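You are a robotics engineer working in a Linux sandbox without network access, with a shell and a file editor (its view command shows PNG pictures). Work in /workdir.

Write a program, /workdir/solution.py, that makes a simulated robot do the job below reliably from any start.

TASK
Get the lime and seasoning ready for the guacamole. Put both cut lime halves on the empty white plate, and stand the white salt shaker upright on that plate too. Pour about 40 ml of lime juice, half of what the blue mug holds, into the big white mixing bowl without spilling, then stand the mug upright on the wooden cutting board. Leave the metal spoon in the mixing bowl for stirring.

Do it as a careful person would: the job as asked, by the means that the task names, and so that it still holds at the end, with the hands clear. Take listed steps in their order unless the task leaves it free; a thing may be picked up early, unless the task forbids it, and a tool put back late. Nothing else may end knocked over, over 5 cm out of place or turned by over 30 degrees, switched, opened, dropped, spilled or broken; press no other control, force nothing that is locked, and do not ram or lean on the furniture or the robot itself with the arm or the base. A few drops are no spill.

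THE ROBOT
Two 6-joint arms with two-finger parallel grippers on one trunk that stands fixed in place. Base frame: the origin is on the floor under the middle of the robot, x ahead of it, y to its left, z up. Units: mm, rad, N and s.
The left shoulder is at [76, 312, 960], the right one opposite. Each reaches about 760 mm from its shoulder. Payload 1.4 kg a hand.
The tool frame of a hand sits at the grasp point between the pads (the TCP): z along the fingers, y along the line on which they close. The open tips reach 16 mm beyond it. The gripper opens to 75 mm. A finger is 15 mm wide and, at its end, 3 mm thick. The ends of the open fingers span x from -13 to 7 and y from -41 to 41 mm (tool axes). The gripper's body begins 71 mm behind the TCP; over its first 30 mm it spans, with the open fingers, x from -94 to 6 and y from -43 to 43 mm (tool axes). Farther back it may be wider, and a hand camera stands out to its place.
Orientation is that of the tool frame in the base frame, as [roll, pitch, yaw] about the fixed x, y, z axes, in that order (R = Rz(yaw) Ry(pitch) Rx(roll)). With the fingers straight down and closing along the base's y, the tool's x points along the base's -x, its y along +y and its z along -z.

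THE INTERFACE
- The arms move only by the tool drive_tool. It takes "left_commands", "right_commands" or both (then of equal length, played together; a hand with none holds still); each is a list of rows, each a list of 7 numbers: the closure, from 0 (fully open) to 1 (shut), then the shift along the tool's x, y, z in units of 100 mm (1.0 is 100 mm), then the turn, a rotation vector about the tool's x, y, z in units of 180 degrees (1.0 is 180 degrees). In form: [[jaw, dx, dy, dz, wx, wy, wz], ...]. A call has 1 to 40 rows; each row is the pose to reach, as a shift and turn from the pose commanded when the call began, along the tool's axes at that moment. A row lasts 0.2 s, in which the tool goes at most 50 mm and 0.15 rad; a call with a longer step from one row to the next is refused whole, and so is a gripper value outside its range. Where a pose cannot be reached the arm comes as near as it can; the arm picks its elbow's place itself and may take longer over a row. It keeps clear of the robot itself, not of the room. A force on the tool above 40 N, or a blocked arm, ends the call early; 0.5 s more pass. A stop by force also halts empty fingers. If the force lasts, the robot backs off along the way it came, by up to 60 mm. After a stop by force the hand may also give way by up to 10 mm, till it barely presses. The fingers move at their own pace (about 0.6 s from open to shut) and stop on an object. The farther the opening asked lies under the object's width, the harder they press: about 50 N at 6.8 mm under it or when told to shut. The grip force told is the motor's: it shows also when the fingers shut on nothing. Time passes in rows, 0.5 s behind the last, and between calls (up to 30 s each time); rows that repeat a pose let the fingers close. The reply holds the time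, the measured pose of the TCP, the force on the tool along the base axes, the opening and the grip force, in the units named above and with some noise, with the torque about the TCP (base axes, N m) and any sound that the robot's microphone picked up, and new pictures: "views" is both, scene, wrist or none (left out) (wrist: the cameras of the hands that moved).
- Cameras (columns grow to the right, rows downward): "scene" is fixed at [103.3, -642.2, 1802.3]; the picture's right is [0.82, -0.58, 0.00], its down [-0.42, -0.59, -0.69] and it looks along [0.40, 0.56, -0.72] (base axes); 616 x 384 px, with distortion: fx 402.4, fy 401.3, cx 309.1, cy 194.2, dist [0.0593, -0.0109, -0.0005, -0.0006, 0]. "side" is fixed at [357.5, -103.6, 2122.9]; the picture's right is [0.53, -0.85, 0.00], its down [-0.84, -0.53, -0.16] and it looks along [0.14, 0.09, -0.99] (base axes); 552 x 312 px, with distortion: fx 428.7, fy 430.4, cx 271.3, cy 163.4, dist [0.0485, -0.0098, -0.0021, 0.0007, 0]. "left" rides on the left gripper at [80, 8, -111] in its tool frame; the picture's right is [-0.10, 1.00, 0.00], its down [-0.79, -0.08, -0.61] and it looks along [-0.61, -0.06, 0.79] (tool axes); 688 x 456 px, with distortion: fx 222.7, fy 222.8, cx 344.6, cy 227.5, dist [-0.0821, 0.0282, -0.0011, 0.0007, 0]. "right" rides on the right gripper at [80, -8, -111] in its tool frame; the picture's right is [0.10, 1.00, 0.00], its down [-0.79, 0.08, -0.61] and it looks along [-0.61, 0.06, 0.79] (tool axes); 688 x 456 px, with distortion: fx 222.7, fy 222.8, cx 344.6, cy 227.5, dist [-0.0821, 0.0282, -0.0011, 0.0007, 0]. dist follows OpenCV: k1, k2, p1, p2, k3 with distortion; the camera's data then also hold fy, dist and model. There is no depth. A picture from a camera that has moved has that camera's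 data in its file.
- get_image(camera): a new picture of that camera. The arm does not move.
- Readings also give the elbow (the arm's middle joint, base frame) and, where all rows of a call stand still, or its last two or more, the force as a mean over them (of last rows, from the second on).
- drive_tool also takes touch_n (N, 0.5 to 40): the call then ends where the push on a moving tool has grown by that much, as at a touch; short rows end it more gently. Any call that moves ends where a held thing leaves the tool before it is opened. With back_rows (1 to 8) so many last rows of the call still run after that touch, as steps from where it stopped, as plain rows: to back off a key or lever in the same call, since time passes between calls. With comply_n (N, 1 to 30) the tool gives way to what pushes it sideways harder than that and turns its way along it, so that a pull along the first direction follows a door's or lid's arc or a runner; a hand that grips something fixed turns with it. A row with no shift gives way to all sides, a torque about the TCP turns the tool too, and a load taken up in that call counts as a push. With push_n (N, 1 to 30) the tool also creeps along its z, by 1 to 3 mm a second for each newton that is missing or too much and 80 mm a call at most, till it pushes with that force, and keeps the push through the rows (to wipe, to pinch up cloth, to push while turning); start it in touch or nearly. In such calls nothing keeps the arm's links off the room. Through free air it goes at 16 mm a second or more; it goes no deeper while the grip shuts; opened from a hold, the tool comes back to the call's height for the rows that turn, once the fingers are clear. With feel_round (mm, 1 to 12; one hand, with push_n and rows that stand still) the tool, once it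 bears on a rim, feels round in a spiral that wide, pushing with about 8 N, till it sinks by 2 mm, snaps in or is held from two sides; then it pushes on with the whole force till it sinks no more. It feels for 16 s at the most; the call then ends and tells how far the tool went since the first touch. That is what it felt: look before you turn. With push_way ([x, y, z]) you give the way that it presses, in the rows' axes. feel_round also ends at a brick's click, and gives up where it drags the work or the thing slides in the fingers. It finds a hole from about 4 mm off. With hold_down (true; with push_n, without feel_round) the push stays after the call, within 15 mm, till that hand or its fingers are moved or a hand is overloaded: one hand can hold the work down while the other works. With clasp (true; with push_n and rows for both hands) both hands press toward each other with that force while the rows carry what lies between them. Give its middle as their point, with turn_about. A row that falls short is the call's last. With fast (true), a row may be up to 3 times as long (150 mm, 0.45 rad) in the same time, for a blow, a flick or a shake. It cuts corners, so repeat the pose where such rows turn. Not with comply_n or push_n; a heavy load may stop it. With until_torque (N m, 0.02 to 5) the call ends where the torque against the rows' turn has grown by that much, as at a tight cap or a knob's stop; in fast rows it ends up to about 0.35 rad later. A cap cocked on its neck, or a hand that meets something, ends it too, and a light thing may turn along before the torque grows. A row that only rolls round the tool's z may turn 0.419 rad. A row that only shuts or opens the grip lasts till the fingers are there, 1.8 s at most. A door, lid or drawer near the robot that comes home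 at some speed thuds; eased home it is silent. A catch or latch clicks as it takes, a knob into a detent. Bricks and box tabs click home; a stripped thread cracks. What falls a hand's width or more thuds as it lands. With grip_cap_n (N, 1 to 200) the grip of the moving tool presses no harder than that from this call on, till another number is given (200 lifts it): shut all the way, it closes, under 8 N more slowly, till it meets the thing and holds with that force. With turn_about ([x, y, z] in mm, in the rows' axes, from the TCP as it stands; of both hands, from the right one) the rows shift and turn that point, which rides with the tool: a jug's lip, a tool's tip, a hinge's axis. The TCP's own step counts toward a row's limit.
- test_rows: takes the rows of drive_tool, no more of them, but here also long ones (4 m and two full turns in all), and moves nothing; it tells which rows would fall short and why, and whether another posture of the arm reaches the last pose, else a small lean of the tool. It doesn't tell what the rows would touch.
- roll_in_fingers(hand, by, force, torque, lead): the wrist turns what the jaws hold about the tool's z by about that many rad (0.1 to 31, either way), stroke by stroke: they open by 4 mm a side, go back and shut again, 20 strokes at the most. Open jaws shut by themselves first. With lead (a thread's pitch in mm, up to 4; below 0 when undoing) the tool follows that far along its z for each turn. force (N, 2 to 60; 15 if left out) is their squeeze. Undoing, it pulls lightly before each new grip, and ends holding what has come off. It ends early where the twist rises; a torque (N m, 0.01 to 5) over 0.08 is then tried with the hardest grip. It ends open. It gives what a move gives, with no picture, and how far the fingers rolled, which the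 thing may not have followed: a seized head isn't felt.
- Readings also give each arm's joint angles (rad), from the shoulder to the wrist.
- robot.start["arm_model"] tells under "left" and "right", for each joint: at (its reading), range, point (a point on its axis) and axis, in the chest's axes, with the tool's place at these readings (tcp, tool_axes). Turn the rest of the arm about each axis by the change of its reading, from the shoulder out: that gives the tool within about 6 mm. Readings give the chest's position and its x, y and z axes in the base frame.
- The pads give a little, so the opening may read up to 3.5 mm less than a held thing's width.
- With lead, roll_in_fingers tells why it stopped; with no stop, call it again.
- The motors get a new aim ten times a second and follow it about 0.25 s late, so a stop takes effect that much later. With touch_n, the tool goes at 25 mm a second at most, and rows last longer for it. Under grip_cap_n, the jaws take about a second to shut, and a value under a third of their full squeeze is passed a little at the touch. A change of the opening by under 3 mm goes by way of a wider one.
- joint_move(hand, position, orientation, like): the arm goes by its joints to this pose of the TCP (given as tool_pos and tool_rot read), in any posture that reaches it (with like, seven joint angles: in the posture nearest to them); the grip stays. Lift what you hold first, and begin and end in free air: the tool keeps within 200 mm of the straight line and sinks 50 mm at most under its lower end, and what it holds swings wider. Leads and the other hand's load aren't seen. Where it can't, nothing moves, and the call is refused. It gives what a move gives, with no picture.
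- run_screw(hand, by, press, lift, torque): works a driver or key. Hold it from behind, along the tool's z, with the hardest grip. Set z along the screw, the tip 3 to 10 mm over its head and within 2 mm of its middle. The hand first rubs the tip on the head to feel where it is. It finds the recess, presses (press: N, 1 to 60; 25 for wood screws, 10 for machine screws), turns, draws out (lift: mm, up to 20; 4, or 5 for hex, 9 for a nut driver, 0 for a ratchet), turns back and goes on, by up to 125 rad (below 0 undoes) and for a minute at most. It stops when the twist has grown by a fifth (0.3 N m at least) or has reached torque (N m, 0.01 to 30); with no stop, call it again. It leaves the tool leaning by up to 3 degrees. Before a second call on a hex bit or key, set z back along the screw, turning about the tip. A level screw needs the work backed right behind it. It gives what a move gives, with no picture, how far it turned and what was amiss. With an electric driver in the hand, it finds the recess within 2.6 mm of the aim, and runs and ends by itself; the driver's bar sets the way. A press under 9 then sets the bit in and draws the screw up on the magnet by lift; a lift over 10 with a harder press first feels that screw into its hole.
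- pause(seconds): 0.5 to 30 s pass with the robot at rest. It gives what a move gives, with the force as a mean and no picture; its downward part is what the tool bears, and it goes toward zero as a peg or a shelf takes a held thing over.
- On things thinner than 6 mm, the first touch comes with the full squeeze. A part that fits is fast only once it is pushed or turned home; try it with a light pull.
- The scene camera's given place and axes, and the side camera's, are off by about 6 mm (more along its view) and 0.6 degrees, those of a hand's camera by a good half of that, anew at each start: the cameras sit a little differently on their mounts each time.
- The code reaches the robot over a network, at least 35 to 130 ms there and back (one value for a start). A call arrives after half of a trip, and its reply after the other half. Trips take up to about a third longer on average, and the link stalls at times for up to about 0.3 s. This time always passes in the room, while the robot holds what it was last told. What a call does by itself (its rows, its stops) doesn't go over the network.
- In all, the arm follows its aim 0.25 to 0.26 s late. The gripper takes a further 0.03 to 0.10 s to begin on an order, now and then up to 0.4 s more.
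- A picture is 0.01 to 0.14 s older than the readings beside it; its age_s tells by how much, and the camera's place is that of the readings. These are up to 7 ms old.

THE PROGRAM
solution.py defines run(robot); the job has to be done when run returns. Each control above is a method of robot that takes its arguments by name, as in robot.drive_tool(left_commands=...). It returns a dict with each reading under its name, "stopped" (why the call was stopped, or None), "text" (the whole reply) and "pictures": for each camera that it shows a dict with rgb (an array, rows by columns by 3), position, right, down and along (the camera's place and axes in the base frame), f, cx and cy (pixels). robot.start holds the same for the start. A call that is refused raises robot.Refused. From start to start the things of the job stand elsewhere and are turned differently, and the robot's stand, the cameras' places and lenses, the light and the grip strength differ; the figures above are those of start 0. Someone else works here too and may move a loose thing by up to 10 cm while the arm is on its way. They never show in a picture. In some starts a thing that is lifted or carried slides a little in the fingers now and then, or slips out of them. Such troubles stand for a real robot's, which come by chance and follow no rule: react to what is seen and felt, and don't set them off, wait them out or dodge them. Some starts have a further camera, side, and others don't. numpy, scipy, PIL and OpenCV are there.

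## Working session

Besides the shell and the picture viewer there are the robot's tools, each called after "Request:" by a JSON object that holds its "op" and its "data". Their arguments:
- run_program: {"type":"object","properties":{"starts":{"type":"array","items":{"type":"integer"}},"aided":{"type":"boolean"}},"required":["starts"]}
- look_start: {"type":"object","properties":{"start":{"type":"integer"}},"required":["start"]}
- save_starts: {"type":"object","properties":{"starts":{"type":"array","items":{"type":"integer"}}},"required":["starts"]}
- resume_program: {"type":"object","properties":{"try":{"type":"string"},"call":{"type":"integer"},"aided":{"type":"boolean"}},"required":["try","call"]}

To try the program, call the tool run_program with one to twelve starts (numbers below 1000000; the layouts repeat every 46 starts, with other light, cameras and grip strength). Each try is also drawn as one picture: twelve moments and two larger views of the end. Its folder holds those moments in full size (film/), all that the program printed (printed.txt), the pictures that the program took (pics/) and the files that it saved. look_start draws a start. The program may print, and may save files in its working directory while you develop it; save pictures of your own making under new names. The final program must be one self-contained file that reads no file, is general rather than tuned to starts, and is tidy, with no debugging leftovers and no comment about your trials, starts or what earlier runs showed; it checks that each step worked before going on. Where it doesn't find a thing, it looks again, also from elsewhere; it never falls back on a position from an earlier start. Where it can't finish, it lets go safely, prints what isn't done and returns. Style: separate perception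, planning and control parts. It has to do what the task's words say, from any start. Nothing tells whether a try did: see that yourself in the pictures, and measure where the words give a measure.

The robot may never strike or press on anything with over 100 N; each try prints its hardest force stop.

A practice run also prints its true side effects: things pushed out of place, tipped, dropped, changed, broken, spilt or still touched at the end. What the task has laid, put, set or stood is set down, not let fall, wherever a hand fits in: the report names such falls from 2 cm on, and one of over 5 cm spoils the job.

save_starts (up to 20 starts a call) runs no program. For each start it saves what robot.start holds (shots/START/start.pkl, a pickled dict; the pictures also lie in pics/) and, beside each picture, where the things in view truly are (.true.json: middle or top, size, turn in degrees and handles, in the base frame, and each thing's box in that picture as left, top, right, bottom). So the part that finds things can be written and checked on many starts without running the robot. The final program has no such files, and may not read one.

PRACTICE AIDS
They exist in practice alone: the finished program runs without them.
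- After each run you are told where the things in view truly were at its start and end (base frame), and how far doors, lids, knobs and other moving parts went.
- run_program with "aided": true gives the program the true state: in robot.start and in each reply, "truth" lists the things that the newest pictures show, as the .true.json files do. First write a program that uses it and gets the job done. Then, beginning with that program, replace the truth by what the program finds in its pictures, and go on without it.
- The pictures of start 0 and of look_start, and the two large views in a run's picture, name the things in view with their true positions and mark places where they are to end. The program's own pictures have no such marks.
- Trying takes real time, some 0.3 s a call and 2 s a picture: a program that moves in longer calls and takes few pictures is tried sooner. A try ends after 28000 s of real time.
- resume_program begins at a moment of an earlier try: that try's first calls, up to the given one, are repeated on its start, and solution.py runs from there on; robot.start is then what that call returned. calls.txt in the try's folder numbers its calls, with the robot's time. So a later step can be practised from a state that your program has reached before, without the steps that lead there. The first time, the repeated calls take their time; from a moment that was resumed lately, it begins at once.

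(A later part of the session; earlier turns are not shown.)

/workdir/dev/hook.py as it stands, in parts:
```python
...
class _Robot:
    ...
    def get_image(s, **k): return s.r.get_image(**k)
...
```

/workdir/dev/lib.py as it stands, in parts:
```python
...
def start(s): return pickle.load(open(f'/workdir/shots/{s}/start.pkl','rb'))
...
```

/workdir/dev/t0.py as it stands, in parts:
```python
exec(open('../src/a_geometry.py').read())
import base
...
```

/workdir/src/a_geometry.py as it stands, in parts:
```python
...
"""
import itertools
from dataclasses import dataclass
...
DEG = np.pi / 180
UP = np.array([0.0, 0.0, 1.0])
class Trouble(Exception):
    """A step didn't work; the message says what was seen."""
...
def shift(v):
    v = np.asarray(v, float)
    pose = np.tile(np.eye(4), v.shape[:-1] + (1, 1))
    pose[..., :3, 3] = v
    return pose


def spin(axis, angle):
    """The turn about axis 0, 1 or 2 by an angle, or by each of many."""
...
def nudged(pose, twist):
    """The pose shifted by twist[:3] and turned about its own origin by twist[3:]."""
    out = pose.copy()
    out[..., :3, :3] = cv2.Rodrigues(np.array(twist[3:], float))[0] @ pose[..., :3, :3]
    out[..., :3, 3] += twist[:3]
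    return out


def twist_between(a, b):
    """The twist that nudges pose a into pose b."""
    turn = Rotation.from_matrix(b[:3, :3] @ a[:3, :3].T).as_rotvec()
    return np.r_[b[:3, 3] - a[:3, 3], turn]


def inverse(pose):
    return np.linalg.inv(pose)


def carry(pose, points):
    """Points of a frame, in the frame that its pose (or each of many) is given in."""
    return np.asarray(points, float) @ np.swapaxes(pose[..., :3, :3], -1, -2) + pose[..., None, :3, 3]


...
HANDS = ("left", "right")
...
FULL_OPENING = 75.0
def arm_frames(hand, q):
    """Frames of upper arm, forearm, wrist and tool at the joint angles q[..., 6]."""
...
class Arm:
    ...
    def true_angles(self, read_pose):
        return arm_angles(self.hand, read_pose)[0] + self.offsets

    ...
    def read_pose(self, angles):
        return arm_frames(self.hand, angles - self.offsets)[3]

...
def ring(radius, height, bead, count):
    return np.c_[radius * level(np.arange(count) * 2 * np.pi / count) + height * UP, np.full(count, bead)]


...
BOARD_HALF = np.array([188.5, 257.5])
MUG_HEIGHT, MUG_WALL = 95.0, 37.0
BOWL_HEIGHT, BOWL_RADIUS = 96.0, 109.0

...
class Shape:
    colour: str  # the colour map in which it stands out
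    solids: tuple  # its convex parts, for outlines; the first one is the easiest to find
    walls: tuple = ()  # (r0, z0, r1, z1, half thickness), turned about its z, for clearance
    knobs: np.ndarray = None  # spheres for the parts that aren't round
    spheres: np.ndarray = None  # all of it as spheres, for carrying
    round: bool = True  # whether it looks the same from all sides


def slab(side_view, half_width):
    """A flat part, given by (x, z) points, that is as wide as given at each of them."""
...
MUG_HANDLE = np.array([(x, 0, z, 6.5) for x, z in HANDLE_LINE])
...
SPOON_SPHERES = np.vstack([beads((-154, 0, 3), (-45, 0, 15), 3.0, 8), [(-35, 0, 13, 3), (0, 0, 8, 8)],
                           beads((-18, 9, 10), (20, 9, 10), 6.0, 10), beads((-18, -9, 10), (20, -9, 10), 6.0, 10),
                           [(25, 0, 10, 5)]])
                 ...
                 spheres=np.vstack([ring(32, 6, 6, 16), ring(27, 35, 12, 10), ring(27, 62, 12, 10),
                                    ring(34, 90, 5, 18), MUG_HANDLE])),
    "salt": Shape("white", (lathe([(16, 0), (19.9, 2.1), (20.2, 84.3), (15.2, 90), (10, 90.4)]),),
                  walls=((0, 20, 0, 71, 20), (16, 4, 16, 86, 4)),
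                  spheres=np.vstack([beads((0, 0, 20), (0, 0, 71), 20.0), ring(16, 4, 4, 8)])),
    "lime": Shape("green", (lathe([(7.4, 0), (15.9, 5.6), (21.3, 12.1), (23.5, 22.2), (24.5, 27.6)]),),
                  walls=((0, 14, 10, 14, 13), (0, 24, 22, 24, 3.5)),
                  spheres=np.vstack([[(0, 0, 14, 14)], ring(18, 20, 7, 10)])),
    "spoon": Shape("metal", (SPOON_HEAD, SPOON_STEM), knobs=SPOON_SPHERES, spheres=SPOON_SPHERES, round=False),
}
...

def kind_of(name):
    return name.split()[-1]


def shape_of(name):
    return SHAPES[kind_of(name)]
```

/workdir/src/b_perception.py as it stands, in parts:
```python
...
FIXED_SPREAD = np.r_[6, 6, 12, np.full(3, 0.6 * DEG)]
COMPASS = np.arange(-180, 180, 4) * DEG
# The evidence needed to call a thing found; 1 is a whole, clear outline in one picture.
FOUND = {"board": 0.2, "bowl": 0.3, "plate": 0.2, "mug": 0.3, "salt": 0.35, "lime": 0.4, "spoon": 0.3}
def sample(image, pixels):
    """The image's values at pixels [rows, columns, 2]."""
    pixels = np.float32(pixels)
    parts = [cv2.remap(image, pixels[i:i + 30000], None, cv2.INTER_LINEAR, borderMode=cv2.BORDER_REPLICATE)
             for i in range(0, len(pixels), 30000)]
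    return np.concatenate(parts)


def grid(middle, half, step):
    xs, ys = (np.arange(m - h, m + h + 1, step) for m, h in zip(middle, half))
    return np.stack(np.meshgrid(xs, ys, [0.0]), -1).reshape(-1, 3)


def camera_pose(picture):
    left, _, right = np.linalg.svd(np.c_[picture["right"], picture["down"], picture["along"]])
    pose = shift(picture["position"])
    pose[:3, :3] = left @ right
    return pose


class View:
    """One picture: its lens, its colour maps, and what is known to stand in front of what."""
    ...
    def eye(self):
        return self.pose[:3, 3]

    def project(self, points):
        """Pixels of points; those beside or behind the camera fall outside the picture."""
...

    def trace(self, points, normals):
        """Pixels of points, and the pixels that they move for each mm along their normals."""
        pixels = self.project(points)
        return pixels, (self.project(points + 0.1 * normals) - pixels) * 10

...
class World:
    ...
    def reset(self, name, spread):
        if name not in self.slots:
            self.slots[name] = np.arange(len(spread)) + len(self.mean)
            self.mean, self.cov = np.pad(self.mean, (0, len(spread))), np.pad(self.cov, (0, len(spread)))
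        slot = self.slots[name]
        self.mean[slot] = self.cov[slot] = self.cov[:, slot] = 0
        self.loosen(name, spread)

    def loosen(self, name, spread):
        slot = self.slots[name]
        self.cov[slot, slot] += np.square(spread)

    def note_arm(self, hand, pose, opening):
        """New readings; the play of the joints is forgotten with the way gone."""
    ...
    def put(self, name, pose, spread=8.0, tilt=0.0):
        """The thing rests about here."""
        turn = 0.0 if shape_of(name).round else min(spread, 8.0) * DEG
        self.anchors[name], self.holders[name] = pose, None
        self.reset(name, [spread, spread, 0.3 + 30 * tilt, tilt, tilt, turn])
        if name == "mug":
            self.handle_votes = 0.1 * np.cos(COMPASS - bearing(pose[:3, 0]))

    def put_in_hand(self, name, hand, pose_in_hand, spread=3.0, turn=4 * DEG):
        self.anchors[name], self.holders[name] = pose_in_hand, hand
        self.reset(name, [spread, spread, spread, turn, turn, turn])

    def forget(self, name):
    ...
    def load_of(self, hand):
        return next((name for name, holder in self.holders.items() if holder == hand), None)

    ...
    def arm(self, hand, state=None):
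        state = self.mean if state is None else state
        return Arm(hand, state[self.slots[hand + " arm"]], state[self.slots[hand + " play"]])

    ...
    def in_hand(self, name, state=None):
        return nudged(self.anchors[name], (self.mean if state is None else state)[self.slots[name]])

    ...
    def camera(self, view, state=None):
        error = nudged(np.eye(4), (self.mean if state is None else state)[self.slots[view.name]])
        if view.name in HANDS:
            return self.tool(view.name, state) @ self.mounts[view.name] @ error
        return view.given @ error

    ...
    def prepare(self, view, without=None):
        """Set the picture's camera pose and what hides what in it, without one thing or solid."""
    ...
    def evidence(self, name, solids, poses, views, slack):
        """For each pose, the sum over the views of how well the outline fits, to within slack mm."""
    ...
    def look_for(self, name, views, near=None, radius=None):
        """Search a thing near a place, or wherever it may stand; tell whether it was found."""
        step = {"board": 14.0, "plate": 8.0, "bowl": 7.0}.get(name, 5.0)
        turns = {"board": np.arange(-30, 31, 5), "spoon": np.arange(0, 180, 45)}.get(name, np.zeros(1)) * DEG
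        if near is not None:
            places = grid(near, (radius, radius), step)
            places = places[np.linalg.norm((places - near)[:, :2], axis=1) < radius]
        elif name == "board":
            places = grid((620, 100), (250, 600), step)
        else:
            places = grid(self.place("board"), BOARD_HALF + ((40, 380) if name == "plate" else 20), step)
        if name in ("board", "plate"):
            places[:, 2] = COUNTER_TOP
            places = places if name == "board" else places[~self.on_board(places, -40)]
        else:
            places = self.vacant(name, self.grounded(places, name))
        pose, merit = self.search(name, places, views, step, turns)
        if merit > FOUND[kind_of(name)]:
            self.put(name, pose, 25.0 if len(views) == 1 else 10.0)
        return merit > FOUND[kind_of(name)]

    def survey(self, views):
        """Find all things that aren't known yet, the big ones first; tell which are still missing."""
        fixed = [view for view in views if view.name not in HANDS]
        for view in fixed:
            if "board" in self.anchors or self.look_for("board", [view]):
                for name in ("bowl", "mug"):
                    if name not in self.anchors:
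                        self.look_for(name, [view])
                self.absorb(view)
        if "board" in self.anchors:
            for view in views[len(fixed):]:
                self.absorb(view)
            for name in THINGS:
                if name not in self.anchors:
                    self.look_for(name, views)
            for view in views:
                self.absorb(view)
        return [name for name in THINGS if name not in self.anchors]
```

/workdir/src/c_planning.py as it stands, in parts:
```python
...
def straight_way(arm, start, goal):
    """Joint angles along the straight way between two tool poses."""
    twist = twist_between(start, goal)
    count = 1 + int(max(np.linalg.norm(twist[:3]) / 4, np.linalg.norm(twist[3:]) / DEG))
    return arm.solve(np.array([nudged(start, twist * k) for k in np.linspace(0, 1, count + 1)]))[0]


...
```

```bash
cd /workdir && cat > src/d_control.py <<'E'


# ======================================================================================
# CONTROL: ways become rows for the robot; what the soft joints fall short is made up for
# ======================================================================================

STIFFNESS = np.array([80, 80, 80, 10, 10, 10]) * 1e3
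FRICTION = np.array([0.2, 0.45, 0.45, 0.25, 0.28, 0.12]) * DEG
MOST_BIAS = np.array([1.0, 1.5, 1.5, 2.5, 2.0, 2.0]) * DEG


class Body:
    """Moves the arms and the fingers, and keeps the world's readings fresh.

    A joint's aim leads its angle by the sag under the load, by the rub of its friction,
    and by a bias: what these two leave unexplained.
    """

    def __init__(self, robot, world):
        self.robot, self.world = robot, world
        self.note(robot.start)
        self.aim = dict(world.read)
        self.rub = {hand: np.zeros(6) for hand in HANDS}
        self.closure = dict.fromkeys(HANDS, 0.0)
        self.weight = dict.fromkeys(HANDS, 0.0)
        self.cameras = [name for name in ("scene", "side") if name in robot.start["pictures"]]
        for hand in HANDS:
            world.mounts[hand] = inverse(world.read[hand]) @ camera_pose(robot.start["pictures"][hand])

    def note(self, reply):
        for hand in HANDS:
            pose = shift(reply[hand + "_tool_pos"])
            pose[:3, :3] = Rotation.from_euler("xyz", reply[hand + "_tool_rot"]).as_matrix()
            self.world.note_arm(hand, pose, reply[hand + "_width"])

    def picture(self, camera):
        view = View(camera, self.robot.get_image(camera=camera)["pictures"][camera])
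        if camera in HANDS:
            self.world.note_arm(camera, view.given @ inverse(self.world.mounts[camera]), self.world.opening[camera])
        return view

    def wait(self, seconds):
        self.note(self.robot.pause(seconds=seconds))

    def holds(self, hand):
        """Whether the shut fingers have something of the load's width between them."""
        load = self.world.load_of(hand)
        return bool(load) and self.world.opening[hand] > GRIPS[kind_of(load)].widths[0]

    def send(self, hand, poses, **options):
        """Drive through poses, as the robot reads them, one for each row."""
        for first in range(0, len(poses), 40):
            steps = inverse(self.aim[hand]) @ poses[first:first + 40]
            turns = Rotation.from_matrix(steps[:, :3, :3]).as_rotvec()
            rows = np.c_[np.full(len(steps), self.closure[hand]), steps[:, :3, 3] / 100, turns / np.pi]
            try:
                reply = self.robot.drive_tool(**{hand + "_commands": rows.tolist()}, **options)
            except self.robot.Refused as refusal:
                raise Trouble(f"the robot refused a move: {refusal}") from refusal
            self.note(reply)
            self.aim[hand] = self.aim[hand] @ steps[-1]
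            if reply["stopped"]:
                self.aim[hand], self.rub[hand] = self.world.read[hand], np.zeros(6)
                raise Trouble(f"the {hand} arm was stopped: {reply['stopped']}")
            if self.world.load_of(hand) and not self.holds(hand):
                raise Trouble(f"the {self.world.load_of(hand)} slipped out")

    def glide(self, hand, poses, pace):
        """Drive along poses at so many mm a row, easing in and out."""
        poses = np.concatenate([[self.aim[hand]], poses])
        twists = np.array([twist_between(a, b) for a, b in zip(poses, poses[1:])])
        sizes = np.maximum(np.linalg.norm(twists[:, :3], axis=1), 300 * np.linalg.norm(twists[:, 3:], axis=1)) + 1e-6
        way = np.r_[0, np.cumsum(sizes)]
        count = int(way[-1] / pace) + 2
        speeds = np.minimum(np.minimum(np.arange(count) + 1, count - np.arange(count)), 2)
        stations = np.cumsum(speeds) / speeds.sum() * way[-1]
        index = np.clip(np.searchsorted(way, stations) - 1, 0, len(twists) - 1)
        rows = [nudged(poses[i], twists[i] * (station - way[i]) / sizes[i]) for i, station in zip(index, stations)]
        self.send(hand, np.array(rows + rows[-1:]))

    def give(self, hand, angles):
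        """How far the joints give way for each newton that the load weighs."""
        load = self.world.load_of(hand)
        centre = carry(self.world.in_hand(load), [shape_of(load).centre]) if load else np.zeros((1, 3))
        tried = angles[..., None, :] + 1e-4 * np.eye(7, 6)
        heights = carry(arm_frames(hand, tried)[3], centre)[..., 0, 2]
        return (heights[..., :6] - heights[..., 6:]) / 1e-4 / STIFFNESS

    def bias(self, hand):
        angles = self.world.angles(hand)
        lead = self.world.arm(hand).true_angles(self.aim[hand]) - angles
        return lead - self.weight[hand] * self.give(hand, angles) - self.rub[hand]

    def weigh(self, hand):
        """Correct the weight of a freely hanging load by how far the wrist sags."""
        give, weight = self.give(hand, self.world.angles(hand))[3], self.weight[hand]
        change = self.bias(hand)[3] * give / (give**2 + 0.01**2)
        self.weight[hand] = np.clip(weight + change, 0.75 * weight, 1.3 * weight)

    def follow(self, hand, path, pace, keep_bias=False):
        """Drive along a way of true joint angles."""
        bias = np.clip(self.bias(hand), -MOST_BIAS, MOST_BIAS) * keep_bias
        sags, rubs = self.weight[hand] * self.give(hand, path), [self.rub[hand]]
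        for step, sag in zip(np.diff(path, axis=0), sags):
            limit = FRICTION + 0.1 * np.abs(sag)
            rubs.append(np.clip(rubs[-1] + 5 * step, -limit, limit))
        self.rub[hand] = rubs[-1]
        self.glide(hand, self.world.arm(hand).read_pose(path + sags + rubs + bias)[1:], pace)

    def slide(self, hand, goal, pace, keep_bias=False):
        """Go straight to a tool pose."""
        self.follow(hand, straight_way(self.world.arm(hand), self.world.tool(hand), goal), pace, keep_bias)

    def settle(self, hand, goal, tolerance, tries=3):
        """Go on toward a tool pose till the readings are within so many mm of it."""
        for _ in range(tries):
            miss = twist_between(self.world.tool(hand), goal)
            if np.linalg.norm(miss[:3]) + 40 * np.linalg.norm(miss[3:]) < tolerance + 0.4:
                break
            self.slide(hand, goal, 8, keep_bias=True)

    def unload(self, hand):
        """Let what the load stands on take its weight."""
        self.weight[hand] = 0.0
        self.follow(hand, np.array([self.world.angles(hand)] * 2), 8)

    def open(self, hand, opening):
        self.closure[hand] = 1 - opening / FULL_OPENING
        self.send(hand, np.array([self.aim[hand]] * 2))

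    def squeeze(self, hand, force):
        """Shut the fingers with this force; tell their opening."""
        self.closure[hand] = 1.0
        self.send(hand, np.array([self.aim[hand]] * 3), grip_cap_n=force)
        return self.world.opening[hand]
E
python - <<'E'
import re
def sub(f,a,b,n=1):
    s=open(f).read();assert s.count(a)>=1,(f,a);open(f,'w').write(s.replace(a,b,n))
g='src/a_geometry.py'
sub(g,'''    round: bool = True  # whether it looks the same from all sides
''','''    round: bool = True  # whether it looks the same from all sides
    weight: float = 0.0
    centre: tuple = (0, 0, 0)  # of its weight
''')
sub(g,'''ring(34, 90, 5, 18), MUG_HANDLE])),''','''ring(34, 90, 5, 18), MUG_HANDLE]), weight=3.1, centre=(2, 0, 40)),''')
sub(g,'''ring(16, 4, 4, 8)])),''','''ring(16, 4, 4, 8)]),
                  weight=1.2, centre=(0, 0, 45)),''')
sub(g,'''ring(18, 20, 7, 10)])),''','''ring(18, 20, 7, 10)]), weight=0.3, centre=(0, 0, 17)),''')
sub(g,'''spheres=SPOON_SPHERES, round=False),''','''spheres=SPOON_SPHERES, round=False,
                   weight=0.3, centre=(-50, 0, 10)),''')
sub(g,'''MUG_HEIGHT, MUG_WALL = 95.0, 37.0
BOWL_HEIGHT, BOWL_RADIUS = 96.0, 109.0''','''MUG_HEIGHT, MUG_WALL, MUG_FLOOR = 95.0, 37.0, 5.0
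BOWL_HEIGHT, BOWL_RADIUS, BOWL_FLOOR = 96.0, 109.0, 6.0''')
sub(g,'''def kind_of(name):''','''def within_mug(points):
    """Whether points, given in the mug's frame, are in its hollow."""
    height = points[..., 2]
    return (np.hypot(points[..., 0], points[..., 1]) < 34 + height / 63) & (height > MUG_FLOOR) & (height < MUG_HEIGHT)


def kind_of(name):''')
p='src/b_perception.py'
sub(p,'''    def trace(self, points, normals):''','''    def rays(self, pixels):
        """The directions in which the camera sees these pixels."""
        lens = np.array([[self.focal[0], 0, self.centre[0]], [0, self.focal[1], self.centre[1]], [0, 0, 1]])
        flat = cv2.undistortPoints(np.float64(pixels)[:, None], lens, self.distortion)[:, 0]
        return np.c_[flat, np.ones(len(flat))] @ self.pose[:3, :3].T

    def trace(self, points, normals):''')
sub(p,'''    def put_in_hand(self, name, hand, pose_in_hand, spread=3.0, turn=4 * DEG):
        self.anchors[name], self.holders[name] = pose_in_hand, hand
        self.reset(name, [spread, spread, spread, turn, turn, turn])
''','''    def put_in_hand(self, name, hand, pose_in_hand):
        self.anchors[name], self.holders[name] = pose_in_hand, hand
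        self.reset(name, SLIP_SPREAD)

    def unsettle(self, name):
        """Allow for a thing having been nudged, or having slid in the fingers."""
        turn = 0.0 if shape_of(name).round or name == "board" else 2 * DEG
        self.loosen(name, SLIP_SPREAD if self.holders[name] else [3, 3, 0, 0, 0, turn])

    def supposing(self, name, pose):
        """A world in which the thing rests at this pose."""
        world = copy.deepcopy(self)
        world.put(name, pose)
        return world
''')
sub(p,'''COMPASS = np''','''SLIP_SPREAD = np.r_[2.5, 1.5, 2.5, np.array([2, 5, 2]) * DEG]
COMPASS = np''')
sub(p,'''        if merit > FOUND[kind_of(name)]:
            self.put(name, pose, 25.0 if len(views) == 1 else 10.0)
        return merit > FOUND[kind_of(name)]
''','''        if merit > FOUND[kind_of(name)]:
            self.put(name, pose, 25.0 if len(views) == 1 else 10.0)
        return merit > FOUND[kind_of(name)]

    def find_swing(self, name, pivot, views):
        """Find how far a held thing has swung about its point between the pads; tell the evidence."""
        held, tool = self.in_hand(name), self.tool(self.holders[name])
        pivot = shift(carry(held, [pivot])[0])
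        options = pivot @ spin(1, np.arange(-180, 180, 2) * DEG) @ inverse(pivot) @ held
        for view in views:
            self.prepare(view, without=name)
        merit = self.evidence(name, shape_of(name).solids, tool @ options, views, 3.0)
        self.put_in_hand(name, self.holders[name], options[merit.argmax()])
        return merit.max()

    def juice(self, view):
        """The ml in the mug by the level that best fits a picture of its inside, and how well it fits."""
        view.pose, pose = self.camera(view), self.pose("mug")
        mouth = grid((0, 0), (33, 33), 0.7)
        pixels = view.project(carry(pose, mouth[np.linalg.norm(mouth, axis=1) < 33] + MUG_HEIGHT * UP))
        colours, rays = sample(view.rgb, pixels[:, None])[:, 0], view.rays(pixels)
        yellow = (colours[:, 1] - colours[:, 2]) / (colours[:, 1] + 6)
        cubes = np.vstack([grid((0, 0), (36, 36), 1.0) + height * UP for height in np.arange(0.5, MUG_HEIGHT)])
        heights = np.sort(carry(pose, cubes[within_mug(cubes)])[:, 2])
        amounts, fits = np.arange(2, 130, 1), []
        for height in heights[amounts * 1000]:
            wet = within_mug(carry(inverse(pose), view.eye + rays * (height - view.eye[2]) / rays[:, 2:]))
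            fits.append(np.corrcoef(wet, yellow)[0, 1] if 0.03 < wet.mean() < 0.97 else 0.0)
        return np.mean(amounts[fits > max(fits) - 0.004]), max(fits)
''')
sub(g,'import itertools','import copy\nimport itertools')
E
```

```text
(no output)
```

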